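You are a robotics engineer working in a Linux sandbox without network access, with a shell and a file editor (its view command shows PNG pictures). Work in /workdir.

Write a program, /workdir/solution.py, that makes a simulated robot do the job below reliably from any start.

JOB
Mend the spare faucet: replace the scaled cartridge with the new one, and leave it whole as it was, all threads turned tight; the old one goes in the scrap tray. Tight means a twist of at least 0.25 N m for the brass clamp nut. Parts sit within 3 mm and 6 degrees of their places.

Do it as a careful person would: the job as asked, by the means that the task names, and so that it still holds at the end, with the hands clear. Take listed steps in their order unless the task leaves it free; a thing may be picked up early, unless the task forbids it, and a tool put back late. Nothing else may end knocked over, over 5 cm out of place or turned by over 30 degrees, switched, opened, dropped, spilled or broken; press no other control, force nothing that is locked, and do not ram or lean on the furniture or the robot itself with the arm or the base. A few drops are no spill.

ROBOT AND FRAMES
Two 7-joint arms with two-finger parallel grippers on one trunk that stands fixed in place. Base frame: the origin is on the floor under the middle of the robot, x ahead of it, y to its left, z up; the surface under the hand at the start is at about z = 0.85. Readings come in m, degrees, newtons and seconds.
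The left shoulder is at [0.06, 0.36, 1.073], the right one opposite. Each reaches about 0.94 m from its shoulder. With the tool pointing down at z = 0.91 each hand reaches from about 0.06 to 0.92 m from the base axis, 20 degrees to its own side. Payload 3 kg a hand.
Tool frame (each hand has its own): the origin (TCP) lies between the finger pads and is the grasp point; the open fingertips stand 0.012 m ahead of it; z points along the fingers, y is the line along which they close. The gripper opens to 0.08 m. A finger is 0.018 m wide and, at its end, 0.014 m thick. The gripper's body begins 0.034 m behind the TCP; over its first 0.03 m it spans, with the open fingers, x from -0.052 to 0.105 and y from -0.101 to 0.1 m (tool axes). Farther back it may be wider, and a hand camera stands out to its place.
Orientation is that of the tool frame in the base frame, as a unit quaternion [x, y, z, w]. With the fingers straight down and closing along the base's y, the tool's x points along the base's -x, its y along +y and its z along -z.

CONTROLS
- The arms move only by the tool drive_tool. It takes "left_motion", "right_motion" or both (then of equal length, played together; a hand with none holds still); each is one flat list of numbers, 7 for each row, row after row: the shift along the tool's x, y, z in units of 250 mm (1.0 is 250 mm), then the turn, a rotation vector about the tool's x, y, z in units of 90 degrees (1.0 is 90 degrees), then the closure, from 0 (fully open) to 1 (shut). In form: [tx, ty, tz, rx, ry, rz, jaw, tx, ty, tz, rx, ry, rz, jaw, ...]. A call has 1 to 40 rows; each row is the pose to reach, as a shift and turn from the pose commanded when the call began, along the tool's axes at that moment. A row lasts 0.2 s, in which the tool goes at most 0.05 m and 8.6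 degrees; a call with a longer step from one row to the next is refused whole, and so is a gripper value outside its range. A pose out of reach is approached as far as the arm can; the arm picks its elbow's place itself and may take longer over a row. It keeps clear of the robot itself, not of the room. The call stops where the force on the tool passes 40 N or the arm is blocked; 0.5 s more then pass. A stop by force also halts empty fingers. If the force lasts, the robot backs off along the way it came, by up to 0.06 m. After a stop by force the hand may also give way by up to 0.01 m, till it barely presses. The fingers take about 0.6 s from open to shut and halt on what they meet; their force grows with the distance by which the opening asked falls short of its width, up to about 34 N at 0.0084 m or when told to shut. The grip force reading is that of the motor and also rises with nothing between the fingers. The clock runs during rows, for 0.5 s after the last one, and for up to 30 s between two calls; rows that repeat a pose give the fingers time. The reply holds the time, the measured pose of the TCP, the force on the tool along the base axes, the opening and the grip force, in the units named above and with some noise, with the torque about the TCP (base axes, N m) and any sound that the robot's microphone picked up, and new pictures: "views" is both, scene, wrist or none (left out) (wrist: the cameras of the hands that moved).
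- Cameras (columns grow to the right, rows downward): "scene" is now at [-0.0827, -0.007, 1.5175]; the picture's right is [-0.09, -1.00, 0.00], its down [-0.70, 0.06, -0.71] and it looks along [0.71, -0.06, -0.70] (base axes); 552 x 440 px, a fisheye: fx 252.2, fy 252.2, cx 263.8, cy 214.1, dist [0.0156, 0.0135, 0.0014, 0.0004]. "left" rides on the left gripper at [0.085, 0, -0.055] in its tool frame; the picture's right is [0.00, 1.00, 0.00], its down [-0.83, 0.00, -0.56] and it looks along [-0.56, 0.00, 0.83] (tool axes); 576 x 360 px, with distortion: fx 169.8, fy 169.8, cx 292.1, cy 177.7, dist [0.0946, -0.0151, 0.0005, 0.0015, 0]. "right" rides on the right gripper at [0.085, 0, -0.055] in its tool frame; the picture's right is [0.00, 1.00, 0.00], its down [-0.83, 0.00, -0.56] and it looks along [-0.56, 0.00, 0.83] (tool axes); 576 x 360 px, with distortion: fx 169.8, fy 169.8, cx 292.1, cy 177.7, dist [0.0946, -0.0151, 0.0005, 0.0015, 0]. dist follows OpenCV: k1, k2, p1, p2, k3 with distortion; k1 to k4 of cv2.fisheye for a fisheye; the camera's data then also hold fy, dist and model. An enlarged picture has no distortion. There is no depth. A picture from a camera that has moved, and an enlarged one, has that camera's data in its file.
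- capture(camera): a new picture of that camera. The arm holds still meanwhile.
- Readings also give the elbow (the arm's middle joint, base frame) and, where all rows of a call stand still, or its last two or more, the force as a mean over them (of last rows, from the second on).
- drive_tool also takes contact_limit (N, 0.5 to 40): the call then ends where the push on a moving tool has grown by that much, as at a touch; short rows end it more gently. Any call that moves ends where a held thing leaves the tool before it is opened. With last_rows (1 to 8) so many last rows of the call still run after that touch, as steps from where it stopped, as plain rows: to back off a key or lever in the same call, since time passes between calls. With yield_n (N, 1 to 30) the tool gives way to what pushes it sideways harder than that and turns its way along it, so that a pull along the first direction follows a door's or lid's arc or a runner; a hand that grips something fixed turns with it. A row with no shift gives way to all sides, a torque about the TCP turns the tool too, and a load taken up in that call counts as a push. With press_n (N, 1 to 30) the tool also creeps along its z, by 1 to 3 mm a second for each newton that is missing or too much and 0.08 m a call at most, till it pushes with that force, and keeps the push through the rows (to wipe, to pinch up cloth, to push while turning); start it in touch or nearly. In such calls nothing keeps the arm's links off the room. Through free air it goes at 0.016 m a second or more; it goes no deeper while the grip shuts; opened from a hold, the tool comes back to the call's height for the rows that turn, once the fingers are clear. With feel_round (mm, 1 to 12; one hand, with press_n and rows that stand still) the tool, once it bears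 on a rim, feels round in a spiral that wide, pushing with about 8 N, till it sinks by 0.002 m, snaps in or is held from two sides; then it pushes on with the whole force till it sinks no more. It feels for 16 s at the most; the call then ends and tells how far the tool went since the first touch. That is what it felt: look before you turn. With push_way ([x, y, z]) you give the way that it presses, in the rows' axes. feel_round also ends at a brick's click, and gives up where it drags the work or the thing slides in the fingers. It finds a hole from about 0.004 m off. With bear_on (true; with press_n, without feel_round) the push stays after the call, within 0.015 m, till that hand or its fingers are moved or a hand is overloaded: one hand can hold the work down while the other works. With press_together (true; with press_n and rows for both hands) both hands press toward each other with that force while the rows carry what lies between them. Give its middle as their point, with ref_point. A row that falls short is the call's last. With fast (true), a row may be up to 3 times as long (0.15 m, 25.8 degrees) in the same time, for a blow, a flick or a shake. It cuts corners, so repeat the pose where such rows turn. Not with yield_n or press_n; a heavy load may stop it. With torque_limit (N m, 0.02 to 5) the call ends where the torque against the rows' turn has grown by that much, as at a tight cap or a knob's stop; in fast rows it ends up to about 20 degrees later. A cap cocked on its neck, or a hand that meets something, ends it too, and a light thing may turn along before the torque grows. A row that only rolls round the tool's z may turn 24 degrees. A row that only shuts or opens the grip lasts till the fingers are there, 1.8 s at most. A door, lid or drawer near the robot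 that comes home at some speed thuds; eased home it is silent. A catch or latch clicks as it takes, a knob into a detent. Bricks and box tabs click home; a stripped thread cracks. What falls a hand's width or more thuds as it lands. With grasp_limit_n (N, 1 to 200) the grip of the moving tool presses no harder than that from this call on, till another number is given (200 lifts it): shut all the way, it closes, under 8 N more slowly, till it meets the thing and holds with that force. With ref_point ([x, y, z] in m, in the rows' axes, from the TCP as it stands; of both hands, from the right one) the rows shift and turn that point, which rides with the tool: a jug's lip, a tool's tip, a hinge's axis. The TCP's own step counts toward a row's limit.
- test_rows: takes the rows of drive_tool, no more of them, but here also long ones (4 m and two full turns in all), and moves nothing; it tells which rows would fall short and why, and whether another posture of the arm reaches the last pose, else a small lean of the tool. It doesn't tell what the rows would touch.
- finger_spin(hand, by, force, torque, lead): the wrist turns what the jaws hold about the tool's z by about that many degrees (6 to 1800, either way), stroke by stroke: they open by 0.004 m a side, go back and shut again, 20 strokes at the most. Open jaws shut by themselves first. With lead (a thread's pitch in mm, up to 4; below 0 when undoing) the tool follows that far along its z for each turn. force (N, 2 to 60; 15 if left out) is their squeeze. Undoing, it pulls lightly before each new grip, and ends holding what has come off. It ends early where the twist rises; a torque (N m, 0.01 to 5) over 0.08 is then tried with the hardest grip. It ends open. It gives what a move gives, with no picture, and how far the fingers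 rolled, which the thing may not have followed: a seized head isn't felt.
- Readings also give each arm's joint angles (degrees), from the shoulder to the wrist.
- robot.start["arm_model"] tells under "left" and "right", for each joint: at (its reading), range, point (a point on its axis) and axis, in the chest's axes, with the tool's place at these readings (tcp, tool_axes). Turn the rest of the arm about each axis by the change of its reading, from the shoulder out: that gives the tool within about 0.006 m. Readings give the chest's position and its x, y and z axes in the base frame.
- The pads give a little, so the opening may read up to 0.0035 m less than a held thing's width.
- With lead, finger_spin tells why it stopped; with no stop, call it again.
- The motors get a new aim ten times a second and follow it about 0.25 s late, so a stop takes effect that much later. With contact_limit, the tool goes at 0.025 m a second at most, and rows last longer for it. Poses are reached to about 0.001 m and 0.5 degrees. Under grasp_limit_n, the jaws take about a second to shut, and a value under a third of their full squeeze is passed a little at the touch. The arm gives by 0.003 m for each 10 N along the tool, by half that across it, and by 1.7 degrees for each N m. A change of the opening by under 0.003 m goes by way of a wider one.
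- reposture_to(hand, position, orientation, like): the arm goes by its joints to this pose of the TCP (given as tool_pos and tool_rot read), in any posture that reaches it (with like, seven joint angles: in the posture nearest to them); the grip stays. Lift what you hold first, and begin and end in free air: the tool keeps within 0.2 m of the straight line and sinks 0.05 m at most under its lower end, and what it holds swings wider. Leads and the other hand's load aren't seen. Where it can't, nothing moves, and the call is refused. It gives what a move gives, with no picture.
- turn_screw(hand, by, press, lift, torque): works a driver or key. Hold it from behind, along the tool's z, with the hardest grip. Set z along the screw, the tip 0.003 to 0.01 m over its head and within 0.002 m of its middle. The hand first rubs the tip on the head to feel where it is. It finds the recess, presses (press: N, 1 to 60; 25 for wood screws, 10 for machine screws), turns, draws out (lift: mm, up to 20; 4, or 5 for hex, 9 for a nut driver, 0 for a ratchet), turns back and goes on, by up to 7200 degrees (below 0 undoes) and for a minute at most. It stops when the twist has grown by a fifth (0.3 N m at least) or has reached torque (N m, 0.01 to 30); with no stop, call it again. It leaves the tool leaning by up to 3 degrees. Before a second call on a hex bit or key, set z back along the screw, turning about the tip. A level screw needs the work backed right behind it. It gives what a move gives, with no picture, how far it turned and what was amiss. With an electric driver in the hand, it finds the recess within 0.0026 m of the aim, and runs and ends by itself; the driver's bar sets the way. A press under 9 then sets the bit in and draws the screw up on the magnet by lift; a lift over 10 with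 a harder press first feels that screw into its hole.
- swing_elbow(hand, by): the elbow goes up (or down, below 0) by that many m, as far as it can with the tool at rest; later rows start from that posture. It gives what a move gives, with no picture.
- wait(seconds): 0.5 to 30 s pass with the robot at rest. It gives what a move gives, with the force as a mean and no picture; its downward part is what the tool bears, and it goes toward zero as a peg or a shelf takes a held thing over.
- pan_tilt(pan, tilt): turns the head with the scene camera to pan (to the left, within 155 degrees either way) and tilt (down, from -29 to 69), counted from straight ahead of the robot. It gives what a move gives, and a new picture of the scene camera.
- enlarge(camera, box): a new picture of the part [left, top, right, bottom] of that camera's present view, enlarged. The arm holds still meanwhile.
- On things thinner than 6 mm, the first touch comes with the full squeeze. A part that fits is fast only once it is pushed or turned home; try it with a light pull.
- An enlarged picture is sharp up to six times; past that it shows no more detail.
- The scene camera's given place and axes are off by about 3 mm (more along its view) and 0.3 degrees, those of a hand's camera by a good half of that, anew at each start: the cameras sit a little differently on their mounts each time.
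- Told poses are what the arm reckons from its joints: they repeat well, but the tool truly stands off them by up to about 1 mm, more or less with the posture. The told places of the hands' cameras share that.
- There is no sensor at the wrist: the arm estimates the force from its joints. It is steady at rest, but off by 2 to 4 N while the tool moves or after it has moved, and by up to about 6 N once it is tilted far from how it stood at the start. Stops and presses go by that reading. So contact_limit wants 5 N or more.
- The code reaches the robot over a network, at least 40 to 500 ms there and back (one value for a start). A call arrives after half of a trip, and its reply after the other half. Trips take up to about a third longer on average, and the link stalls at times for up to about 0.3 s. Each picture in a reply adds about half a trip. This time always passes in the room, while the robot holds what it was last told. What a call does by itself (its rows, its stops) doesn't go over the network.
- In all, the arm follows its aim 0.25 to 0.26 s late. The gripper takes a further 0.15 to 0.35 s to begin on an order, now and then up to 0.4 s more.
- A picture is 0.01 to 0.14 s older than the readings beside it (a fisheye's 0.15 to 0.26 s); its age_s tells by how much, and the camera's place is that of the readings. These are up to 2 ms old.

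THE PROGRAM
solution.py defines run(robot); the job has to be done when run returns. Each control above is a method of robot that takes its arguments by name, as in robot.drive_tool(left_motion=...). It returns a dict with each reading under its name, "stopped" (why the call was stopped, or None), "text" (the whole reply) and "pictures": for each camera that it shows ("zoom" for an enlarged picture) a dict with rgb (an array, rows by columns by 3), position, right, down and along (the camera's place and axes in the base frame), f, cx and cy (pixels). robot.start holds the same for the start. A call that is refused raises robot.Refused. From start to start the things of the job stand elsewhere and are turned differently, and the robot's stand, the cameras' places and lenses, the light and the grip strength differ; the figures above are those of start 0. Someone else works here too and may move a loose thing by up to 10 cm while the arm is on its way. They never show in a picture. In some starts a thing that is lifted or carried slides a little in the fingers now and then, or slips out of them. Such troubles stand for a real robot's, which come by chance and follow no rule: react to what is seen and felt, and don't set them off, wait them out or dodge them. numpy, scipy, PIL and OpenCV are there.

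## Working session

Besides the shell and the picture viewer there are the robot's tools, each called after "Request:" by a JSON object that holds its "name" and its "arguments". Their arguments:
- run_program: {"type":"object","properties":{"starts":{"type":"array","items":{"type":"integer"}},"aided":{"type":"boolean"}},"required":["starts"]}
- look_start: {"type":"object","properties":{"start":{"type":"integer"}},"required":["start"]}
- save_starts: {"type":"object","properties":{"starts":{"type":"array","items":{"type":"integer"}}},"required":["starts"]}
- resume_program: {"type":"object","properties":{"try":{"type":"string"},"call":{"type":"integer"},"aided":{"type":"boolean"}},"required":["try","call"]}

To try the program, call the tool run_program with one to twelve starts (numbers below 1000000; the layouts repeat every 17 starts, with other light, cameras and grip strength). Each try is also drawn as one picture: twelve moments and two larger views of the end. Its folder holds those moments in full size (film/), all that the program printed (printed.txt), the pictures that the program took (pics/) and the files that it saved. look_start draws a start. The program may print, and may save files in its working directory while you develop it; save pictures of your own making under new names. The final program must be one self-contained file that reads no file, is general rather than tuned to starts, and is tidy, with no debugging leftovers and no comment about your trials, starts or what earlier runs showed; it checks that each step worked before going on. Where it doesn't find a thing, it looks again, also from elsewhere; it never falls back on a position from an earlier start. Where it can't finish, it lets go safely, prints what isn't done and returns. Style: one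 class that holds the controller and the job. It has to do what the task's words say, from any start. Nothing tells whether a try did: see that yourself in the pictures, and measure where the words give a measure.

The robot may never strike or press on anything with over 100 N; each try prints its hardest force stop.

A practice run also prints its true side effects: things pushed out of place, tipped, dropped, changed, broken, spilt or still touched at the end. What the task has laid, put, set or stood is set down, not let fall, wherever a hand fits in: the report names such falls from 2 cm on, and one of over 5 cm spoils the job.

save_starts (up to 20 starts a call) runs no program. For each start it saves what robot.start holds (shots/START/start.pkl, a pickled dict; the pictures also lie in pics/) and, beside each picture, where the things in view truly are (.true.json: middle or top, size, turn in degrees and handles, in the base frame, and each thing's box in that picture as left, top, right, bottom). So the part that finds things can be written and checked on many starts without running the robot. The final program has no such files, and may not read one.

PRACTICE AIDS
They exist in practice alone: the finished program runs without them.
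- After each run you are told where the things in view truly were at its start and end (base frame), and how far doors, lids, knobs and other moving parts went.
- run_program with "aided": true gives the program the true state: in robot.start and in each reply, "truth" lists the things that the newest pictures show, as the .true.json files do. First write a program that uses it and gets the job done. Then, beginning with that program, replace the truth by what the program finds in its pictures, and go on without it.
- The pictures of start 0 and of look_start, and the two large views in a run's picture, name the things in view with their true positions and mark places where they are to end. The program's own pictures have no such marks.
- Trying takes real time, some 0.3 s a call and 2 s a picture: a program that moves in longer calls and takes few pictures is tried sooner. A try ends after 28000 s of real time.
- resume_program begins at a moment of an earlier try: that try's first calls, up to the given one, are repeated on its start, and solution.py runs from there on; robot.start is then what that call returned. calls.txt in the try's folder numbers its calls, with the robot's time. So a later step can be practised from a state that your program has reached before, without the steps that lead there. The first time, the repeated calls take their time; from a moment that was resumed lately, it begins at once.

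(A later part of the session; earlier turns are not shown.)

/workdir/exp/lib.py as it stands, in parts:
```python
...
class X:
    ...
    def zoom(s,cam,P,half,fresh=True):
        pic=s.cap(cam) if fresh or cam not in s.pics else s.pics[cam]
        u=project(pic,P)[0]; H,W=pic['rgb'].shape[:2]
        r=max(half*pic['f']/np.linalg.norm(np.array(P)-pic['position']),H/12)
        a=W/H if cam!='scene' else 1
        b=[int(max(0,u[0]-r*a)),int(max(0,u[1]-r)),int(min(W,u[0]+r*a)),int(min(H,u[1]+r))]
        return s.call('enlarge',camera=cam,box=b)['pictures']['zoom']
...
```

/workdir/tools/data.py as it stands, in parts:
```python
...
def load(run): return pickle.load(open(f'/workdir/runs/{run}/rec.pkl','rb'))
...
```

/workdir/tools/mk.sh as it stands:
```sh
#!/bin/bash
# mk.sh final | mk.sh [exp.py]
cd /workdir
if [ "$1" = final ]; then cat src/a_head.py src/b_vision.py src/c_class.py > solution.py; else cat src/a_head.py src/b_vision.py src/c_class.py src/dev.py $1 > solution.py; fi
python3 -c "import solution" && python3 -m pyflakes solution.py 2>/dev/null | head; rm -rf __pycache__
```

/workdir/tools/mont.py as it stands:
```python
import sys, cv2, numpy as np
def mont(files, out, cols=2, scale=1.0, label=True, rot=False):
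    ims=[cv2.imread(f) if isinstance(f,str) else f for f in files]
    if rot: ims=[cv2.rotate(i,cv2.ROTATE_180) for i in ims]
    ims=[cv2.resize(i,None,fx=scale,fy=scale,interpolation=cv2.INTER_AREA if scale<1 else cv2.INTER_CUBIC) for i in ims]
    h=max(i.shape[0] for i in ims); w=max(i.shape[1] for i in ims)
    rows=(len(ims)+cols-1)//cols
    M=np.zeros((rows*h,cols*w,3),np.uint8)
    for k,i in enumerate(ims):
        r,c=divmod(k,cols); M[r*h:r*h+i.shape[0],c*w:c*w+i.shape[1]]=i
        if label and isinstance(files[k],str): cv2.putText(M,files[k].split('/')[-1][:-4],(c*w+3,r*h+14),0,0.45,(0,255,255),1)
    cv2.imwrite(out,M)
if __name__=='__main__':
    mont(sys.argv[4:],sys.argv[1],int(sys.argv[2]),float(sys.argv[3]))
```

Request:
{"name": "run_program", "arguments": {"starts": [100,101,102,103,104,105,106,107,108,109,110,111]}}

```text
start 100: the program ran to its end; ended at 501 s after 282 calls; force stops 0; side effects: none; picture: runs/020_start100/film.png
truly, at the start (base frame, m): faucet body middle [0.628, 0.126, 0.907], turned -71.0 degrees; cartridge middle [0.432, 0.034, 0.88], turned 57.0 degrees; chrome cover middle [0.616, 0.161, 0.975], turned -71.0 degrees; faucet lever middle [0.626, 0.131, 1.009], turned -71.0 degrees; spare scrap top [0.67, -0.19, 0.854], turned -90.0 degrees; side plate middle [0.475, -0.23, 0.86], turned -90.0 degrees; spares pad middle [0.44, 0.18, 0.853], turned -90.0 degrees
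truly, at the end (base frame, m): faucet body middle [0.626, 0.127, 0.907], turned -71.0 degrees; cartridge middle [0.615, 0.161, 0.977], turned 80.0 degrees; chrome cover middle [0.615, 0.161, 0.975], turned -83.0 degrees; faucet lever middle [0.625, 0.132, 1.009], turned -71.0 degrees; scaled cartridge middle [0.67, -0.189, 0.884], turned -106.0 degrees; spare scrap top [0.67, -0.19, 0.854], turned -90.0 degrees; dish rack middle [0.59, -0.63, 0.913], turned -90.0 degrees; side plate middle [0.475, -0.23, 0.86], turned -90.0 degrees
the chrome cover slipped out of the fingers; taking the step up again
The clamp nut took a twist of 0.55 N m.
The faucet is mended.

start 101: the program ran to its end; ended at 664 s after 355 calls; force stops 0; side effects: none; picture: runs/020_start101/film.png
truly, at the start (base frame, m): faucet body middle [0.6, 0.055, 0.907], turned -98.0 degrees; cartridge middle [0.406, 0.17, 0.886], turned -97.0 degrees; chrome cover middle [0.605, 0.092, 0.975], turned -98.0 degrees; faucet lever middle [0.601, 0.061, 1.009], turned -98.0 degrees; spare scrap top [0.67, -0.24, 0.854], turned -90.0 degrees; side plate middle [0.475, -0.28, 0.86], turned -90.0 degrees; scrap tray middle [0.67, -0.24, 0.865], turned -90.0 degrees; faucet leaflet middle [0.882, -0.098, 0.983], turned -98.0 degrees; spares pad middle [0.43, 0.146, 0.853], turned -92.0 degrees
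truly, at the end (base frame, m): faucet body middle [0.6, 0.056, 0.907], turned -97.0 degrees; cartridge middle [0.604, 0.092, 0.977], turned -112.0 degrees; chrome cover middle [0.604, 0.092, 0.975], turned -109.0 degrees; faucet lever middle [0.6, 0.061, 1.009], turned -97.0 degrees; scaled cartridge middle [0.673, -0.24, 0.884], turned -128.0 degrees; spare scrap top [0.67, -0.24, 0.854], turned -90.0 degrees; side plate middle [0.475, -0.28, 0.86], turned -90.0 degrees; dish rack middle [0.59, -0.68, 0.913], turned -90.0 degrees
The clamp nut took a twist of 0.55 N m.
the chrome cover slipped out of the fingers; taking the step up again
the chrome cover is no longer where it was; taking the step up again
the chrome cover is no longer where it was; taking the step up again
The faucet is mended.

start 102: the program ran to its end; ended at 608 s after 344 calls; force stops 0; side effects: none; picture: runs/020_start102/film.png
truly, at the start (base frame, m): faucet body middle [0.704, 0.053, 0.907], turned -93.0 degrees; cartridge middle [0.46, 0.059, 0.862], turned -74.0 degrees; chrome cover middle [0.706, 0.09, 0.975], turned -93.0 degrees; faucet lever middle [0.704, 0.059, 1.009], turned -93.0 degrees; spare scrap top [0.77, -0.24, 0.854], turned -90.0 degrees; side plate middle [0.575, -0.28, 0.86], turned -90.0 degrees; scrap tray middle [0.77, -0.24, 0.865], turned -90.0 degrees; spares pad middle [0.536, 0.127, 0.853], turned -75.0 degrees
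truly, at the end (base frame, m): faucet body middle [0.704, 0.055, 0.907], turned -94.0 degrees; cartridge middle [0.706, 0.091, 0.977], turned 143.0 degrees; chrome cover middle [0.707, 0.091, 0.975], turned -147.0 degrees; faucet lever middle [0.704, 0.06, 1.009], turned -95.0 degrees; scaled cartridge middle [0.774, -0.239, 0.884], turned -128.0 degrees; spare scrap top [0.77, -0.24, 0.854], turned -90.0 degrees; side plate middle [0.575, -0.28, 0.86], turned -90.0 degrees
the lever slipped out of the fingers; taking the step up again
The clamp nut took a twist of 0.68 N m.
The faucet is mended.

start 103: the program ran to its end; ended at 453 s after 269 calls; force stops 0; side effects: none; picture: runs/020_start103/film.png
truly, at the start (base frame, m): faucet body middle [0.749, 0.098, 0.907], turned -72.0 degrees; cartridge middle [0.524, -0.013, 0.88], turned 89.0 degrees; chrome cover middle [0.737, 0.133, 0.975], turned -72.0 degrees; faucet lever middle [0.747, 0.103, 1.009], turned -72.0 degrees; spare scrap top [0.77, -0.24, 0.854], turned -90.0 degrees; spares pad middle [0.54, 0.13, 0.853], turned -90.0 degrees; side plate middle [0.575, -0.28, 0.86], turned -90.0 degrees
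truly, at the end (base frame, m): faucet body middle [0.748, 0.098, 0.907], turned -73.0 degrees; cartridge middle [0.737, 0.133, 0.977], turned 103.0 degrees; chrome cover middle [0.737, 0.133, 0.975], turned -100.0 degrees; faucet lever middle [0.747, 0.103, 1.009], turned -72.0 degrees; scaled cartridge middle [0.772, -0.237, 0.884], turned -116.0 degrees; spare scrap top [0.77, -0.24, 0.854], turned -90.0 degrees; side plate middle [0.575, -0.28, 0.86], turned -90.0 degrees
The clamp nut took a twist of 0.74 N m.
The faucet is mended.

start 104: the program ran to its end; ended at 529 s after 269 calls; force stops 0; side effects: none; picture: runs/020_start104/film.png
truly, at the start (base frame, m): faucet body middle [0.616, 0.058, 0.907], turned -105.0 degrees; cartridge middle [0.472, -0.066, 0.88], turned -41.0 degrees; chrome cover middle [0.626, 0.093, 0.975], turned -105.0 degrees; faucet lever middle [0.618, 0.063, 1.009], turned -105.0 degrees; spare scrap top [0.67, -0.24, 0.854], turned -90.0 degrees; side plate middle [0.475, -0.28, 0.86], turned -90.0 degrees; scrap tray middle [0.67, -0.24, 0.865], turned -90.0 degrees; spares pad middle [0.44, 0.13, 0.853], turned -90.0 degrees; faucet leaflet middle [0.898, -0.106, 0.983], turned -85.0 degrees
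truly, at the end (base frame, m): faucet body middle [0.616, 0.058, 0.907], turned -105.0 degrees; cartridge middle [0.626, 0.094, 0.977], turned -90.0 degrees; chrome cover middle [0.626, 0.093, 0.975], turned -100.0 degrees; faucet lever middle [0.618, 0.063, 1.009], turned -105.0 degrees; scaled cartridge middle [0.67, -0.24, 0.884], turned -129.0 degrees; spare scrap top [0.67, -0.24, 0.854], turned -90.0 degrees; side plate middle [0.475, -0.28, 0.86], turned -90.0 degrees; dish rack middle [0.59, -0.68, 0.913], turned -90.0 degrees
The clamp nut took a twist of 0.53 N m.
The faucet is mended.

start 105: the program ran to its end; ended at 497 s after 264 calls; force stops 0; side effects: none; picture: runs/020_start105/film.png
truly, at the start (base frame, m): faucet body middle [0.654, 0.175, 0.907], turned -96.0 degrees; cartridge middle [0.524, 0.14, 0.88], turned -133.0 degrees; chrome cover middle [0.658, 0.212, 0.975], turned -96.0 degrees; faucet lever middle [0.655, 0.18, 1.009], turned -96.0 degrees; spare scrap top [0.67, -0.14, 0.854], turned -90.0 degrees; side plate middle [0.475, -0.18, 0.86], turned -90.0 degrees; spares pad middle [0.44, 0.23, 0.853], turned -90.0 degrees; scrap tray middle [0.67, -0.14, 0.865], turned -90.0 degrees; faucet leaflet middle [0.857, 0.045, 0.983], turned -88.0 degrees
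truly, at the end (base frame, m): faucet body middle [0.653, 0.175, 0.907], turned -96.0 degrees; cartridge middle [0.657, 0.212, 0.977], turned -165.0 degrees; chrome cover middle [0.657, 0.212, 0.975], turned 18.0 degrees; faucet lever middle [0.654, 0.181, 1.009], turned -96.0 degrees; scaled cartridge middle [0.657, -0.126, 0.884], turned -161.0 degrees; spare scrap top [0.67, -0.14, 0.854], turned -90.0 degrees; dish rack middle [0.59, -0.58, 0.913], turned -90.0 degrees; spares pad middle [0.44, 0.23, 0.853], turned -90.0 degrees; side plate middle [0.475, -0.18, 0.86], turned -90.0 degrees
The clamp nut took a twist of 0.58 N m.
the fingers met something on their way in; taking the step up again
The faucet is mended.

start 106: the program ran to its end; ended at 559 s after 284 calls; force stops 0; side effects: none; picture: runs/020_start106/film.png
truly, at the start (base frame, m): faucet body middle [0.667, 0.113, 0.907], turned -91.0 degrees; cartridge middle [0.56, 0.058, 0.88], turned 89.0 degrees; chrome cover middle [0.668, 0.15, 0.975], turned -91.0 degrees; faucet lever middle [0.667, 0.118, 1.009], turned -91.0 degrees; spare scrap top [0.72, -0.14, 0.854], turned -90.0 degrees; side plate middle [0.525, -0.18, 0.86], turned -90.0 degrees; scrap tray middle [0.72, -0.14, 0.865], turned -90.0 degrees; spares pad middle [0.49, 0.23, 0.853], turned -90.0 degrees
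truly, at the end (base frame, m): faucet body middle [0.668, 0.113, 0.907], turned -92.0 degrees; cartridge middle [0.67, 0.15, 0.977], turned 14.0 degrees; chrome cover middle [0.669, 0.15, 0.975], turned -117.0 degrees; faucet lever middle [0.669, 0.119, 1.009], turned -91.0 degrees; scaled cartridge middle [0.72, -0.142, 0.884], turned 20.0 degrees; spare scrap top [0.72, -0.14, 0.854], turned -90.0 degrees; dish rack middle [0.64, -0.58, 0.913], turned -90.0 degrees; spares pad middle [0.49, 0.23, 0.853], turned -90.0 degrees; side plate middle [0.525, -0.18, 0.86], turned -90.0 degrees
The clamp nut took a twist of 0.53 N m.
The faucet is mended.

start 107: the program ran to its end; ended at 477 s after 269 calls; force stops 0; side effects: none; picture: runs/020_start107/film.png
truly, at the start (base frame, m): faucet body middle [0.734, 0.068, 0.907], turned -77.0 degrees; cartridge middle [0.587, -0.084, 0.88], turned 96.0 degrees; chrome cover middle [0.725, 0.103, 0.975], turned -77.0 degrees; faucet lever middle [0.732, 0.073, 1.009], turned -77.0 degrees; spare scrap top [0.77, -0.24, 0.854], turned -90.0 degrees; spares pad middle [0.54, 0.13, 0.853], turned -90.0 degrees
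truly, at the end (base frame, m): faucet body middle [0.732, 0.068, 0.907], turned -78.0 degrees; cartridge middle [0.724, 0.104, 0.977], turned 92.0 degrees; chrome cover middle [0.724, 0.104, 0.975], turned -47.0 degrees; faucet lever middle [0.731, 0.073, 1.009], turned -78.0 degrees; scaled cartridge middle [0.766, -0.24, 0.884], turned -122.0 degrees; spare scrap top [0.77, -0.24, 0.854], turned -90.0 degrees; side plate middle [0.575, -0.28, 0.86], turned -90.0 degrees
The clamp nut took a twist of 0.61 N m.
The faucet is mended.

start 108: the program ran to its end; ended at 461 s after 269 calls; force stops 0; side effects: none; picture: runs/020_start108/film.png
truly, at the start (base frame, m): faucet body middle [0.691, 0.144, 0.907], turned -78.0 degrees; cartridge middle [0.552, 0.045, 0.88], turned -61.0 degrees; chrome cover middle [0.684, 0.179, 0.975], turned -78.0 degrees; faucet lever middle [0.69, 0.149, 1.009], turned -78.0 degrees; spare scrap top [0.72, -0.19, 0.854], turned -90.0 degrees; side plate middle [0.525, -0.23, 0.86], turned -90.0 degrees; spares pad middle [0.49, 0.18, 0.853], turned -90.0 degrees; scrap tray middle [0.72, -0.19, 0.865], turned -90.0 degrees
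truly, at the end (base frame, m): faucet body middle [0.689, 0.143, 0.907], turned -79.0 degrees; cartridge middle [0.682, 0.179, 0.977], turned -67.0 degrees; chrome cover middle [0.682, 0.179, 0.975], turned -93.0 degrees; faucet lever middle [0.688, 0.149, 1.009], turned -79.0 degrees; scaled cartridge middle [0.719, -0.188, 0.884], turned -116.0 degrees; spare scrap top [0.72, -0.19, 0.854], turned -90.0 degrees; dish rack middle [0.64, -0.63, 0.913], turned -90.0 degrees; side plate middle [0.525, -0.23, 0.86], turned -90.0 degrees
The clamp nut took a twist of 0.67 N m.
the left hand fell short of its aim; taking the step up again
The faucet is mended.

start 109: the program ran to its end; ended at 414 s after 247 calls; force stops 0; side effects: none; picture: runs/020_start109/film.png
truly, at the start (base frame, m): faucet body middle [0.623, 0.135, 0.907], turned -107.0 degrees; cartridge middle [0.385, 0.148, 0.886], turned -13.0 degrees; chrome cover middle [0.634, 0.17, 0.975], turned -107.0 degrees; faucet lever middle [0.625, 0.14, 1.009], turned -107.0 degrees; spare scrap top [0.67, -0.14, 0.854], turned -90.0 degrees; side plate middle [0.475, -0.18, 0.86], turned -90.0 degrees; scrap tray middle [0.67, -0.14, 0.865], turned -90.0 degrees; spares pad middle [0.436, 0.151, 0.853], turned -84.0 degrees; faucet leaflet middle [0.868, 0.037, 0.983], turned -83.0 degrees
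truly, at the end (base frame, m): faucet body middle [0.623, 0.135, 0.907], turned -107.0 degrees; cartridge middle [0.634, 0.17, 0.977], turned -53.0 degrees; chrome cover middle [0.634, 0.17, 0.975], turned -146.0 degrees; faucet lever middle [0.625, 0.141, 1.009], turned -107.0 degrees; scaled cartridge middle [0.657, -0.127, 0.884], turned -152.0 degrees; spare scrap top [0.67, -0.14, 0.854], turned -90.0 degrees; dish rack middle [0.59, -0.58, 0.913], turned -90.0 degrees; side plate middle [0.475, -0.18, 0.86], turned -90.0 degrees
The clamp nut took a twist of 0.57 N m.
The faucet is mended.

start 110: the program ran to its end; ended at 496 s after 274 calls; force stops 0; side effects: none; picture: runs/020_start110/film.png
truly, at the start (base frame, m): faucet body middle [0.582, 0.009, 0.907], turned -64.0 degrees; cartridge middle [0.332, -0.032, 0.88], turned -152.0 degrees; chrome cover middle [0.566, 0.042, 0.975], turned -64.0 degrees; faucet lever middle [0.58, 0.014, 1.009], turned -64.0 degrees; spare scrap top [0.62, -0.24, 0.854], turned -90.0 degrees; side plate middle [0.425, -0.28, 0.86], turned -90.0 degrees; scrap tray middle [0.62, -0.24, 0.865], turned -90.0 degrees; spares pad middle [0.39, 0.13, 0.853], turned -90.0 degrees
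truly, at the end (base frame, m): faucet body middle [0.582, 0.009, 0.907], turned -64.0 degrees; chrome cover middle [0.566, 0.042, 0.975], turned -53.0 degrees; faucet lever middle [0.58, 0.014, 1.009], turned -63.0 degrees; scaled cartridge middle [0.618, -0.24, 0.884], turned 30.0 degrees; spare scrap top [0.62, -0.24, 0.854], turned -90.0 degrees; side plate middle [0.425, -0.28, 0.86], turned -90.0 degrees; dish rack middle [0.54, -0.68, 0.913], turned -90.0 degrees; scrap tray middle [0.62, -0.24, 0.865], turned -90.0 degrees
The clamp nut took a twist of 0.59 N m.
The faucet is mended.

start 111: the program ran to its end; ended at 495 s after 260 calls; force stops 0; side effects: none; picture: runs/020_start111/film.png
truly, at the start (base frame, m): faucet body middle [0.594, 0.049, 0.907], turned -115.0 degrees; cartridge middle [0.318, 0.189, 0.886], turned 43.0 degrees; chrome cover middle [0.61, 0.082, 0.975], turned -115.0 degrees; faucet lever middle [0.596, 0.054, 1.009], turned -115.0 degrees; spare scrap top [0.62, -0.19, 0.854], turned -90.0 degrees; scrap tray middle [0.62, -0.19, 0.865], turned -90.0 degrees; side plate middle [0.425, -0.23, 0.86], turned -90.0 degrees; faucet leaflet middle [0.834, -0.087, 0.983], turned -86.0 degrees; spares pad middle [0.368, 0.186, 0.853], turned -88.0 degrees
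truly, at the end (base frame, m): faucet body middle [0.594, 0.049, 0.907], turned -115.0 degrees; cartridge middle [0.61, 0.082, 0.977], turned 27.0 degrees; chrome cover middle [0.61, 0.082, 0.975], turned -111.0 degrees; faucet lever middle [0.596, 0.054, 1.009], turned -115.0 degrees; scaled cartridge middle [0.607, -0.192, 0.884], turned -160.0 degrees; spare scrap top [0.62, -0.19, 0.854], turned -90.0 degrees; dish rack middle [0.54, -0.63, 0.913], turned -90.0 degrees; side plate middle [0.425, -0.23, 0.86], turned -90.0 degrees
The clamp nut took a twist of 0.93 N m.
The faucet is mended.
```

```bash
cd /workdir; cp solution.py /tmp/final_020.py; cp solution.py good_020.py.txt; ls runs/020_start108 runs/020_start108/film; head -c 600 runs/020_start108/calls.txt; grep -n "reach\|short" runs/020_start108/calls.txt | cut -c1-400 | head -3
```

```text
runs/020_start108:
calls.txt
film
film.png
pics
printed.txt
solution.py

runs/020_start108/film:
00_0s.png
01_20s.png
02_39s.png
03_60s.png
04_86s.png
05_111s.png
06_150s.png
07_189s.png
08_240s.png
09_297s.png
10_393s.png
11_461s.png
1 3.7 s drive_tool
2 6.5 s drive_tool
3 8.1 s pan_tilt
4 8.4 s enlarge
5 8.7 s enlarge
6 11.1 s drive_tool
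7 11.3 s enlarge
8 14.9 s drive_tool
9 15.1 s enlarge
10 16.9 s drive_tool
11 17.1 s enlarge
12 20.0 s drive_tool
13 20.2 s enlarge
14 22.2 s drive_tool
15 23.7 s drive_tool
16 23.9 s enlarge
17 25.5 s drive_tool
18 30.6 s drive_tool
19 31.9 s pan_tilt
20 32.2 s enlarge
21 32.5 s enlarge
22 37.3 s drive_tool
23 38.8 s pan_tilt
24 39.1 s enlarge
25 39.4 s enlarge
26 42.2 s drive_tool
27 43.5 s pan_tilt
28 43.8 s enlarge
29 44.1 s enlarge
30 47.9 s drive_tool
31 51.4 s drive_tool
32 51.5 s 
```

View /workdir/runs/020_start108/film.png

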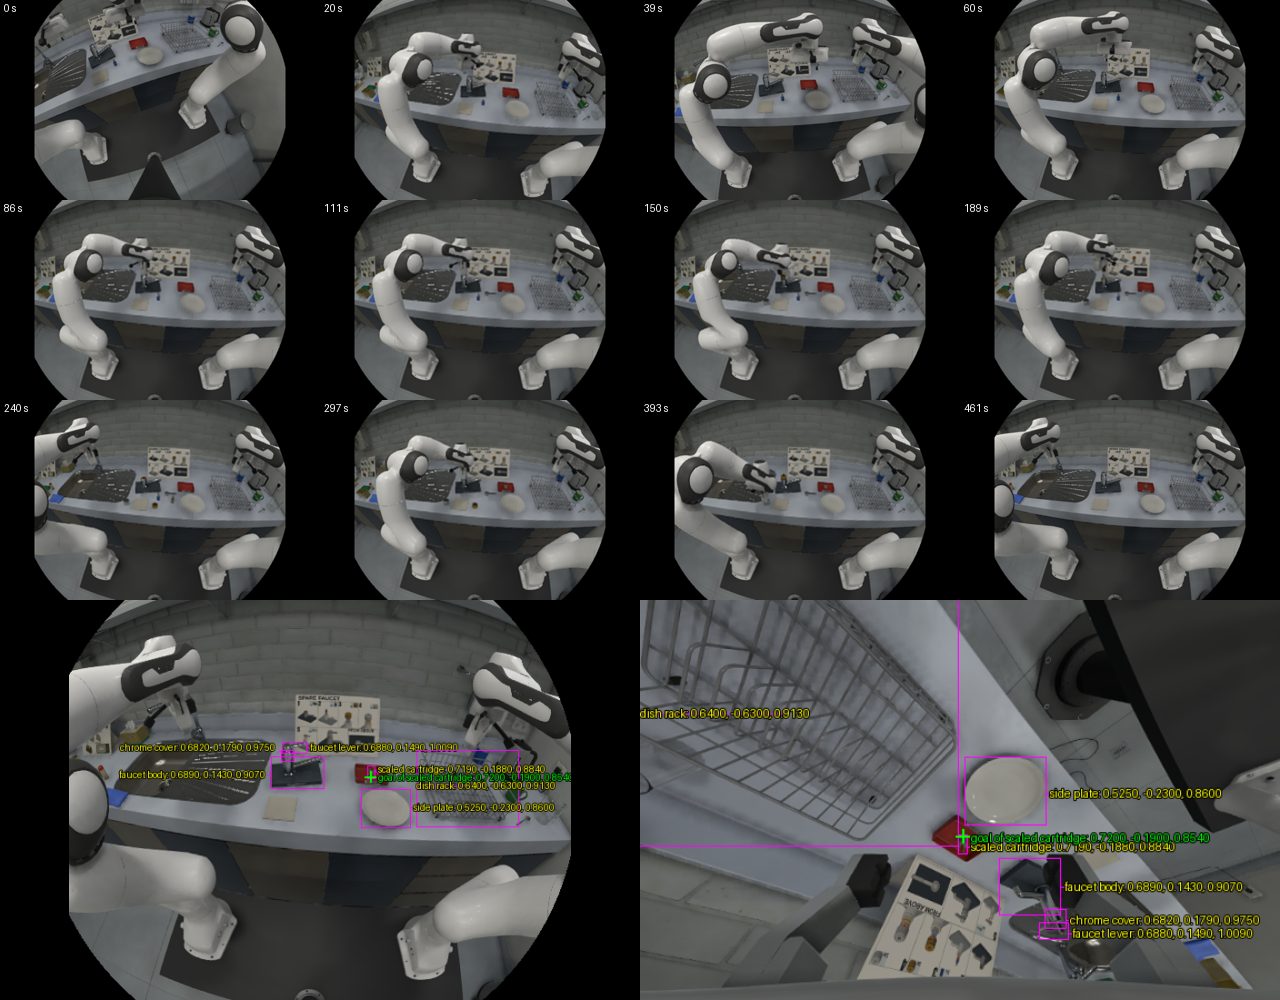

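```bash
cd /workdir; tools/mk.sh; tail -2 solution.py | cut -c1-80
```

```text
    pickle.dump(dict(views=x.views,fits=x.fits,room=x.room,leaflet=x.leaflet_gap
    print('\n'.join(l[:110] for l in open('log.txt').read().split('\n') if l and
```

Request:
{"name": "run_program", "arguments": {"starts": [101,105,108,112,113,114,115,116], "aided": true}}

```text
start 101: the program ran to its end; ended at 484 s after 267 calls; force stops 0; side effects: none; picture: runs/021_start101/film.png
truly, at the start (base frame, m): faucet body middle [0.6, 0.055, 0.907], turned -98.0 degrees; cartridge middle [0.406, 0.17, 0.886], turned -97.0 degrees; chrome cover middle [0.605, 0.092, 0.975], turned -98.0 degrees; faucet lever middle [0.601, 0.061, 1.009], turned -98.0 degrees; spare scrap top [0.67, -0.24, 0.854], turned -90.0 degrees; side plate middle [0.475, -0.28, 0.86], turned -90.0 degrees; scrap tray middle [0.67, -0.24, 0.865], turned -90.0 degrees; faucet leaflet middle [0.882, -0.098, 0.983], turned -98.0 degrees; spares pad middle [0.43, 0.146, 0.853], turned -92.0 degrees
truly, at the end (base frame, m): faucet body middle [0.599, 0.056, 0.907], turned -98.0 degrees; cartridge middle [0.604, 0.092, 0.977], turned -111.0 degrees; chrome cover middle [0.604, 0.092, 0.975], turned 2.0 degrees; faucet lever middle [0.6, 0.061, 1.009], turned -98.0 degrees; scaled cartridge middle [0.672, -0.237, 0.884], turned -128.0 degrees; spare scrap top [0.67, -0.24, 0.854], turned -90.0 degrees; side plate middle [0.475, -0.28, 0.86], turned -90.0 degrees; dish rack middle [0.59, -0.68, 0.913], turned -90.0 degrees
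The clamp nut took a twist of 0.76 N m.
The faucet is mended.

start 105: the program ran to its end; ended at 492 s after 258 calls; force stops 0; side effects: none; picture: runs/021_start105/film.png
truly, at the start (base frame, m): faucet body middle [0.654, 0.175, 0.907], turned -96.0 degrees; cartridge middle [0.524, 0.14, 0.88], turned -133.0 degrees; chrome cover middle [0.658, 0.212, 0.975], turned -96.0 degrees; faucet lever middle [0.655, 0.18, 1.009], turned -96.0 degrees; spare scrap top [0.67, -0.14, 0.854], turned -90.0 degrees; side plate middle [0.475, -0.18, 0.86], turned -90.0 degrees; spares pad middle [0.44, 0.23, 0.853], turned -90.0 degrees; scrap tray middle [0.67, -0.14, 0.865], turned -90.0 degrees; faucet leaflet middle [0.857, 0.045, 0.983], turned -88.0 degrees
truly, at the end (base frame, m): faucet body middle [0.654, 0.175, 0.907], turned -96.0 degrees; cartridge middle [0.658, 0.212, 0.977], turned -170.0 degrees; chrome cover middle [0.658, 0.212, 0.975], turned -75.0 degrees; faucet lever middle [0.655, 0.181, 1.009], turned -96.0 degrees; scaled cartridge middle [0.657, -0.143, 0.884], turned 0.0 degrees; spare scrap top [0.67, -0.14, 0.854], turned -90.0 degrees; dish rack middle [0.59, -0.58, 0.913], turned -90.0 degrees; spares pad middle [0.44, 0.23, 0.853], turned -90.0 degrees; side plate middle [0.475, -0.18, 0.86], turned -90.0 degrees
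The clamp nut took a twist of 0.63 N m.
The faucet is mended.

start 108: the program ran to its end; ended at 463 s after 269 calls; force stops 0; side effects: none; picture: runs/021_start108/film.png
truly, at the start (base frame, m): faucet body middle [0.691, 0.144, 0.907], turned -78.0 degrees; cartridge middle [0.552, 0.045, 0.88], turned -61.0 degrees; chrome cover middle [0.684, 0.179, 0.975], turned -78.0 degrees; faucet lever middle [0.69, 0.149, 1.009], turned -78.0 degrees; spare scrap top [0.72, -0.19, 0.854], turned -90.0 degrees; side plate middle [0.525, -0.23, 0.86], turned -90.0 degrees; spares pad middle [0.49, 0.18, 0.853], turned -90.0 degrees; scrap tray middle [0.72, -0.19, 0.865], turned -90.0 degrees
truly, at the end (base frame, m): faucet body middle [0.69, 0.144, 0.907], turned -78.0 degrees; cartridge middle [0.683, 0.179, 0.977], turned -54.0 degrees; chrome cover middle [0.683, 0.179, 0.975], turned -93.0 degrees; faucet lever middle [0.689, 0.149, 1.009], turned -78.0 degrees; scaled cartridge middle [0.721, -0.186, 0.884], turned -116.0 degrees; spare scrap top [0.72, -0.19, 0.854], turned -90.0 degrees; dish rack middle [0.64, -0.63, 0.913], turned -90.0 degrees; side plate middle [0.525, -0.23, 0.86], turned -90.0 degrees
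The clamp nut took a twist of 0.55 N m.
The faucet is mended.

start 112: the program ran to its end; ended at 444 s after 272 calls; force stops 0; side effects: none; picture: runs/021_start112/film.png
truly, at the start (base frame, m): faucet body middle [0.738, -0.005, 0.907], turned -63.0 degrees; cartridge middle [0.623, 0.22, 0.88], turned 57.0 degrees; chrome cover middle [0.721, 0.027, 0.975], turned -63.0 degrees; faucet lever middle [0.735, -0.001, 1.009], turned -63.0 degrees; spare scrap top [0.77, -0.24, 0.854], turned -90.0 degrees; spares pad middle [0.54, 0.13, 0.853], turned -90.0 degrees; side plate middle [0.575, -0.28, 0.86], turned -90.0 degrees
truly, at the end (base frame, m): faucet body middle [0.737, -0.005, 0.907], turned -64.0 degrees; cartridge middle [0.721, 0.028, 0.977], turned 47.0 degrees; chrome cover middle [0.721, 0.028, 0.975], turned -63.0 degrees; faucet lever middle [0.735, 0.0, 1.009], turned -64.0 degrees; scaled cartridge middle [0.767, -0.239, 0.884], turned -100.0 degrees; spare scrap top [0.77, -0.24, 0.854], turned -90.0 degrees; side plate middle [0.575, -0.28, 0.86], turned -90.0 degrees
The clamp nut took a twist of 0.53 N m.
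The faucet is mended.

start 113: the program ran to its end; ended at 435 s after 268 calls; force stops 0; side effects: none; picture: runs/021_start113/film.png
truly, at the start (base frame, m): faucet body middle [0.771, 0.221, 0.907], turned -84.0 degrees; cartridge middle [0.528, 0.361, 0.88], turned -80.0 degrees; chrome cover middle [0.767, 0.257, 0.975], turned -84.0 degrees; faucet lever middle [0.77, 0.226, 1.009], turned -84.0 degrees; spare scrap top [0.82, -0.09, 0.854], turned -90.0 degrees; side plate middle [0.625, -0.13, 0.86], turned -90.0 degrees; spares pad middle [0.59, 0.28, 0.853], turned -90.0 degrees; scrap tray middle [0.82, -0.09, 0.865], turned -90.0 degrees
truly, at the end (base frame, m): faucet body middle [0.768, 0.222, 0.907], turned -84.0 degrees; cartridge middle [0.765, 0.258, 0.977], turned -116.0 degrees; chrome cover middle [0.764, 0.258, 0.975], turned -88.0 degrees; faucet lever middle [0.768, 0.227, 1.009], turned -84.0 degrees; scaled cartridge middle [0.786, -0.09, 0.884], turned -158.0 degrees; spare scrap top [0.82, -0.09, 0.854], turned -90.0 degrees; spares pad middle [0.59, 0.28, 0.853], turned -90.0 degrees; dish rack middle [0.74, -0.53, 0.913], turned -90.0 degrees
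The clamp nut took a twist of 0.75 N m.
The faucet is mended.

start 114: the program ran to its end; ended at 390 s after 248 calls; force stops 0; side effects: none; picture: runs/021_start114/film.png
truly, at the start (base frame, m): faucet body middle [0.567, 0.167, 0.907], turned -91.0 degrees; cartridge middle [0.426, 0.197, 0.886], turned -169.0 degrees; chrome cover middle [0.568, 0.203, 0.975], turned -91.0 degrees; faucet lever middle [0.568, 0.172, 1.009], turned -91.0 degrees; spare scrap top [0.62, -0.09, 0.854], turned -90.0 degrees; side plate middle [0.425, -0.13, 0.86], turned -90.0 degrees; scrap tray middle [0.62, -0.09, 0.865], turned -90.0 degrees; spares pad middle [0.387, 0.169, 0.853], turned -77.0 degrees
truly, at the end (base frame, m): faucet body middle [0.567, 0.166, 0.907], turned -91.0 degrees; cartridge middle [0.566, 0.203, 0.977], turned -179.0 degrees; chrome cover middle [0.567, 0.203, 0.975], turned -164.0 degrees; faucet lever middle [0.566, 0.171, 1.009], turned -91.0 degrees; scaled cartridge middle [0.622, -0.092, 0.884], turned -139.0 degrees; spare scrap top [0.62, -0.09, 0.854], turned -90.0 degrees; dish rack middle [0.54, -0.53, 0.913], turned -90.0 degrees
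The clamp nut took a twist of 0.82 N m.
The faucet is mended.

start 115: the program ran to its end; ended at 422 s after 262 calls; force stops 0; side effects: none; picture: runs/021_start115/film.png
truly, at the start (base frame, m): faucet body middle [0.672, 0.083, 0.907], turned -93.0 degrees; cartridge middle [0.419, 0.01, 0.88], turned -131.0 degrees; chrome cover middle [0.674, 0.119, 0.975], turned -93.0 degrees; faucet lever middle [0.673, 0.088, 1.009], turned -93.0 degrees; spare scrap top [0.67, -0.24, 0.854], turned -90.0 degrees; side plate middle [0.475, -0.28, 0.86], turned -90.0 degrees; scrap tray middle [0.67, -0.24, 0.865], turned -90.0 degrees; spares pad middle [0.44, 0.13, 0.853], turned -90.0 degrees
truly, at the end (base frame, m): faucet body middle [0.672, 0.082, 0.907], turned -94.0 degrees; cartridge middle [0.675, 0.119, 0.977], turned -127.0 degrees; chrome cover middle [0.674, 0.119, 0.975], turned -80.0 degrees; faucet lever middle [0.672, 0.087, 1.009], turned -94.0 degrees; scaled cartridge middle [0.671, -0.235, 0.884], turned -32.0 degrees; spare scrap top [0.67, -0.24, 0.854], turned -90.0 degrees; side plate middle [0.475, -0.28, 0.86], turned -90.0 degrees; dish rack middle [0.59, -0.68, 0.913], turned -90.0 degrees
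The clamp nut took a twist of 0.66 N m.
The faucet is mended.

start 116: the program ran to its end; ended at 468 s after 274 calls; force stops 0; side effects: none; picture: runs/021_start116/film.png
truly, at the start (base frame, m): faucet body middle [0.638, 0.103, 0.907], turned -82.0 degrees; cartridge middle [0.465, 0.066, 0.88], turned 143.0 degrees; chrome cover middle [0.633, 0.139, 0.975], turned -82.0 degrees; faucet lever middle [0.637, 0.108, 1.009], turned -82.0 degrees; spare scrap top [0.67, -0.19, 0.854], turned -90.0 degrees; scrap tray middle [0.67, -0.19, 0.865], turned -90.0 degrees; faucet leaflet middle [0.854, -0.083, 0.983], turned -87.0 degrees; side plate middle [0.475, -0.23, 0.86], turned -90.0 degrees; spares pad middle [0.44, 0.18, 0.853], turned -90.0 degrees
truly, at the end (base frame, m): faucet body middle [0.638, 0.103, 0.907], turned -82.0 degrees; cartridge middle [0.633, 0.14, 0.977], turned 133.0 degrees; chrome cover middle [0.633, 0.14, 0.975], turned 23.0 degrees; faucet lever middle [0.638, 0.109, 1.009], turned -81.0 degrees; scaled cartridge middle [0.673, -0.189, 0.884], turned -108.0 degrees; spare scrap top [0.67, -0.19, 0.854], turned -90.0 degrees; dish rack middle [0.59, -0.63, 0.913], turned -90.0 degrees; side plate middle [0.475, -0.23, 0.86], turned -90.0 degrees
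The clamp nut took a twist of 0.67 N m.
The faucet is mended.
```

```bash
cd /workdir; cat > tools/calls.py <<'E'
import sys,json,glob,numpy as np
run,a,b=sys.argv[1],float(sys.argv[2]),float(sys.argv[3])
pics=sorted(glob.glob(f'runs/{run}/pics/*zoom.json')); k=0; out=[]
for l in open(f'runs/{run}/calls.txt'):
    n,t,_,c=l.split()[:4]; e=''
    if c=='enlarge' and k<len(pics):
        j=json.load(open(pics[k])); e=f"[{pics[k].split('/')[-1][:3]} {(np.array(j['position'])*1e3).round().astype(int)}]"; k+=1
    if a<=float(t)<=b: out.append(f'{n}:{t}{c[0]}{e}'+' '.join(l.split()[4:])[:20])
print(' '.join(out))
E
ls runs/020_start108/pics | wc -l; ls runs/020_start108/pics | tail -3; python3 tools/calls.py 020_start108 370 440; echo; python3 tools/calls.py 020_start105 380 500
```

```text
150
305_zoom.png
307_zoom.json
307_zoom.png
212:371.6d 213:372.5d 214:374.3d 215:376.2d 216:377.1d 217:378.0d 218:378.9d 219:380.2d 220:381.7d 221:384.4d 222:384.6e[259 [ 658  262 1110]] 223:386.4d 224:386.5e[261 [ 610  141 1111]] 225:388.3d 226:392.5d 227:394.0d 228:394.2e[266 [481 376 996]] 229:395.7d 230:398.4d 231:400.1d 232:402.4d 233:402.6e[271 [482 375 955]] 234:405.9d 235:406.1e[273 [ 664  262 1114]] 236:406.4e[274 [ 664  262 1114]] 237:407.9d 238:412.9d 239:414.2d 240:415.1d 241:416.3d 242:417.9d 243:419.6d 244:419.8e[283 [ 664  262 1113]] 245:421.7d 246:421.9e[285 [ 602  148 1113]] 247:423.7d 248:427.6d 249:427.8e[288 [632  63 990]] 250:429.1d 251:431.8d 252:433.8d 253:436.0d 254:436.2e[294 [634  63 950]] 255:439.6d 256:439.7e[296 [ 664  261 1128]]

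201:380.2e[237 [470 303 997]] 202:381.9d 203:383.1d 204:384.1d 205:386.1d 206:388.1d 207:391.7d 208:392.0e[244 [ 665  297 1113]] 209:394.0d 210:394.3e[246 [ 572  206 1113]] 211:396.4d 212:403.3d 213:404.6p 214:405.1e[251 [ -83    9 1517]] 215:405.5e[252 [ 481   82 1276]] 216:409.4d 217:409.8e[254 [ 441  289 1019]] 218:412.8d 219:413.1e[256 [ 490  203 1019]] 220:422.6d 221:422.9e[258 [587 365 995]] 222:424.6d 223:427.4d 224:429.4d 225:431.7d 226:432.0e[264 [595 358 955]] 227:435.3d 228:435.6e[266 [ 664  298 1112]] 229:436.2e[267 [ 664  297 1112]] 230:437.9d 231:443.0d 232:444.4d 233:445.4d 234:447.3d 235:448.9d 236:450.6d 237:450.9e[276 [ 664  299 1112]] 238:452.9d 239:453.2e[278 [ 570  207 1113]] 240:455.3d 241:459.2d 242:459.6e[281 [565 139 990]] 243:461.1d 244:463.9d 245:465.8d 246:468.1d 247:468.5e[286 [565 140 951]] 248:471.8d 249:472.1e[288 [ 664  297 1131]] 250:472.7e[289 [ 664  297 1131]] 251:474.4d 252:475.4d 253:476.4d 254:480.1d 255:481.5d 256:482.5d 257:483.9d 258:485.6d 259:487.6d 260:487.9e[300 [ 665  295 1143]] 261:489.9d 262:490.2e[302 [ 572  204 1142]] 263:492.2d 264:496.7d
```

```bash
cd /workdir; python3 tools/mont.py v/a.png 3 0.8 runs/020_start105/pics/237_zoom.png runs/020_start105/pics/252_zoom.png runs/020_start105/pics/258_zoom.png runs/020_start108/film/10_393s.png runs/020_start108/pics/266_zoom.png; python3 tools/calls.py 020_start108 439 470; python3 tools/calls.py 020_start108 335 371; grep -h "out of reach" runs/021_*/log.txt | cut -c1-300 | head -3
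```

```text
255:439.6d 256:439.7e[296 [ 664  261 1128]] 257:440.2e[297 [ 664  261 1128]] 258:441.8d 259:445.4d 260:446.7d 261:447.6d 262:449.3d 263:450.8d 264:452.5d 265:452.7e[305 [ 665  262 1143]] 266:454.5d 267:454.6e[307 [ 602  148 1143]] 268:456.4d 269:461.0d
195:336.7d 196:338.0d 197:340.9d 198:341.8d 199:343.8d 200:346.8d 201:348.1d 202:351.0d 203:351.9d 204:353.6d 205:356.7d 206:358.0d 207:360.9d 208:361.8d 209:363.6d 210:366.9d 211:368.8d
```

View /workdir/v/a.png

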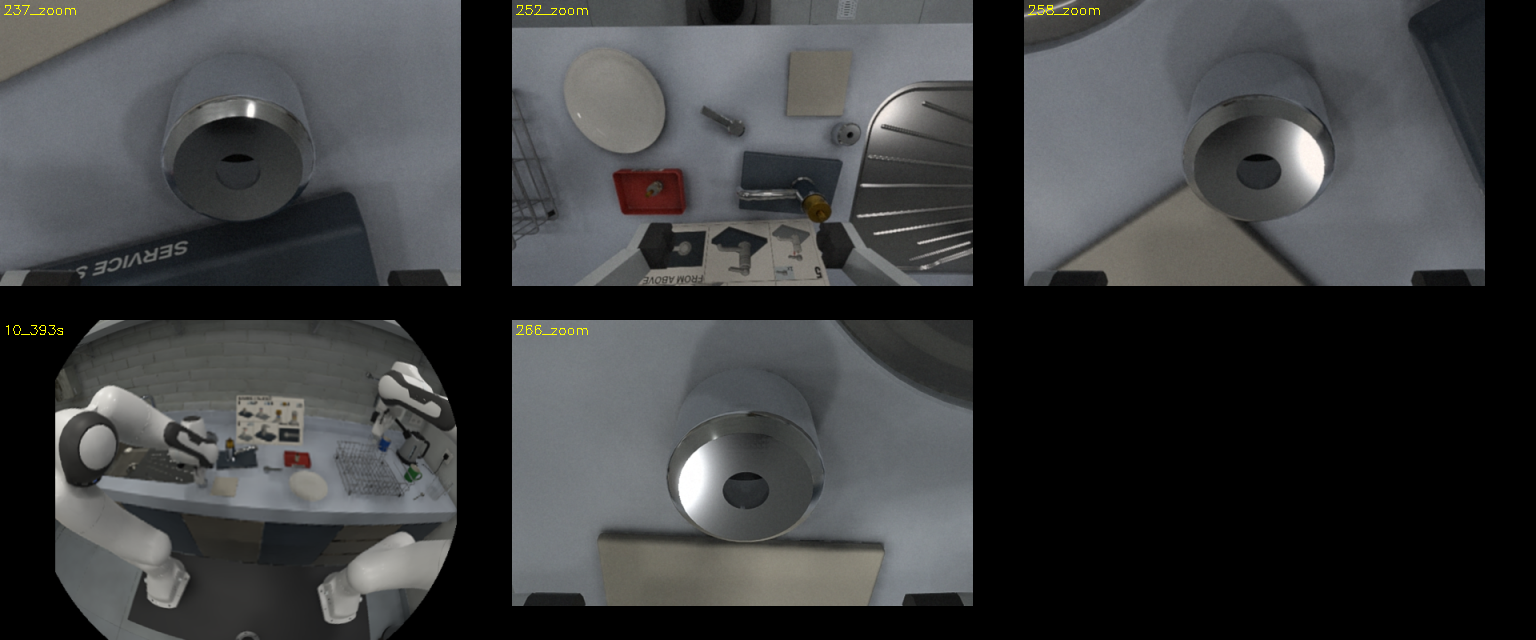

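```bash
cd /workdir; cat > solution.py <<'E'
def run(robot):
    print("\n".join(l[:400] for l in robot.start["text"].split("\n") if not l.startswith(("right", "chest", "head"))))
E
```

```text
(no output)
```

Request:
{"name": "resume_program", "arguments": {"try": "020_start108", "call": 226}}

```text
start 108: the program ran to its end; ended at 393 s after 0 calls; force stops 0; side effects: none; picture: runs/022_start108/film.png
truly, at the start (base frame, m): faucet body middle [0.691, 0.144, 0.907], turned -78.0 degrees; cartridge middle [0.552, 0.045, 0.88], turned -61.0 degrees; chrome cover middle [0.684, 0.179, 0.975], turned -78.0 degrees; faucet lever middle [0.69, 0.149, 1.009], turned -78.0 degrees; spare scrap top [0.72, -0.19, 0.854], turned -90.0 degrees; side plate middle [0.525, -0.23, 0.86], turned -90.0 degrees; spares pad middle [0.49, 0.18, 0.853], turned -90.0 degrees; scrap tray middle [0.72, -0.19, 0.865], turned -90.0 degrees
truly, at the end (base frame, m): faucet body middle [0.689, 0.143, 0.907], turned -79.0 degrees; cartridge middle [0.682, 0.179, 0.977], turned -67.0 degrees; brass clamp nut middle [0.682, 0.179, 0.972], turned -97.0 degrees; chrome cover middle [0.488, 0.29, 0.867], turned -100.0 degrees; faucet lever middle [0.614, -0.051, 0.866], turned -100.0 degrees; scaled cartridge middle [0.719, -0.188, 0.884], turned -116.0 degrees; spare scrap top [0.72, -0.19, 0.854], turned -90.0 degrees; spares pad middle [0.49, 0.18, 0.853], turned -90.0 degrees; dish rack middle [0.64, -0.63, 0.913], turned -90.0 degrees; side plate middle [0.525, -0.23, 0.86], turned -90.0 degrees
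time_s: 392.5
left_tool_pos: [0.4772, 0.2675, 0.9407]
left_tool_rot: [0.641, 0.768, -0.001, 0.003]
left_contact_force: [-0.6, 1.0, -1.5]
left_ft_torque: [-0.05, -0.04, 0.11]
left_width: 0.0687
left_gripper_force: 0.1
left_joint angles: [3.2, -8.4, 9.5, 150.0, 2.6, 38.1, -69.2]
left_elbow: [0.093, 0.345, 1.3981]
left joints allow a turn about the tool's z of: [140.0, -190.0]
```

Request:
{"name": "resume_program", "arguments": {"try": "020_start105", "call": 204}}

```text
start 105: the program ran to its end; ended at 384 s after 0 calls; force stops 0; side effects: none; picture: runs/023_start105/film.png
truly, at the start (base frame, m): faucet body middle [0.654, 0.175, 0.907], turned -96.0 degrees; cartridge middle [0.524, 0.14, 0.88], turned -133.0 degrees; chrome cover middle [0.658, 0.212, 0.975], turned -96.0 degrees; faucet lever middle [0.655, 0.18, 1.009], turned -96.0 degrees; spare scrap top [0.67, -0.14, 0.854], turned -90.0 degrees; side plate middle [0.475, -0.18, 0.86], turned -90.0 degrees; spares pad middle [0.44, 0.23, 0.853], turned -90.0 degrees; scrap tray middle [0.67, -0.14, 0.865], turned -90.0 degrees; faucet leaflet middle [0.857, 0.045, 0.983], turned -88.0 degrees
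truly, at the end (base frame, m): faucet body middle [0.653, 0.175, 0.907], turned -96.0 degrees; cartridge middle [0.657, 0.212, 0.977], turned -165.0 degrees; brass clamp nut middle [0.657, 0.212, 0.972], turned -140.0 degrees; chrome cover middle [0.536, 0.297, 0.867], turned -20.0 degrees; faucet lever middle [0.508, 0.037, 0.866], turned -120.0 degrees; scaled cartridge middle [0.657, -0.126, 0.884], turned -161.0 degrees; spare scrap top [0.67, -0.14, 0.854], turned -90.0 degrees; spares pad middle [0.44, 0.23, 0.853], turned -90.0 degrees; dish rack middle [0.59, -0.58, 0.913], turned -90.0 degrees; faucet leaflet middle [0.857, 0.045, 0.983], turned -88.0 degrees; scrap tray middle [0.67, -0.14, 0.865], turned -90.0 degrees; side plate middle [0.475, -0.18, 0.86], turned -90.0 degrees
time_s: 384.1
left_tool_pos: [0.5475, 0.2693, 0.9108]
left_tool_rot: [0.164, 0.986, -0.001, -0.001]
left_contact_force: [0.8, -0.1, 0.7]
left_ft_torque: [0.07, 0.14, 0.09]
left_width: 0.0689
left_gripper_force: 0.1
left_joint angles: [4.7, 5.9, 5.8, 137.8, -0.9, 36.4, -7.7]
left_elbow: [0.1731, 0.3421, 1.3792]
left joints allow a turn about the tool's z of: [200.0, -130.0]
```

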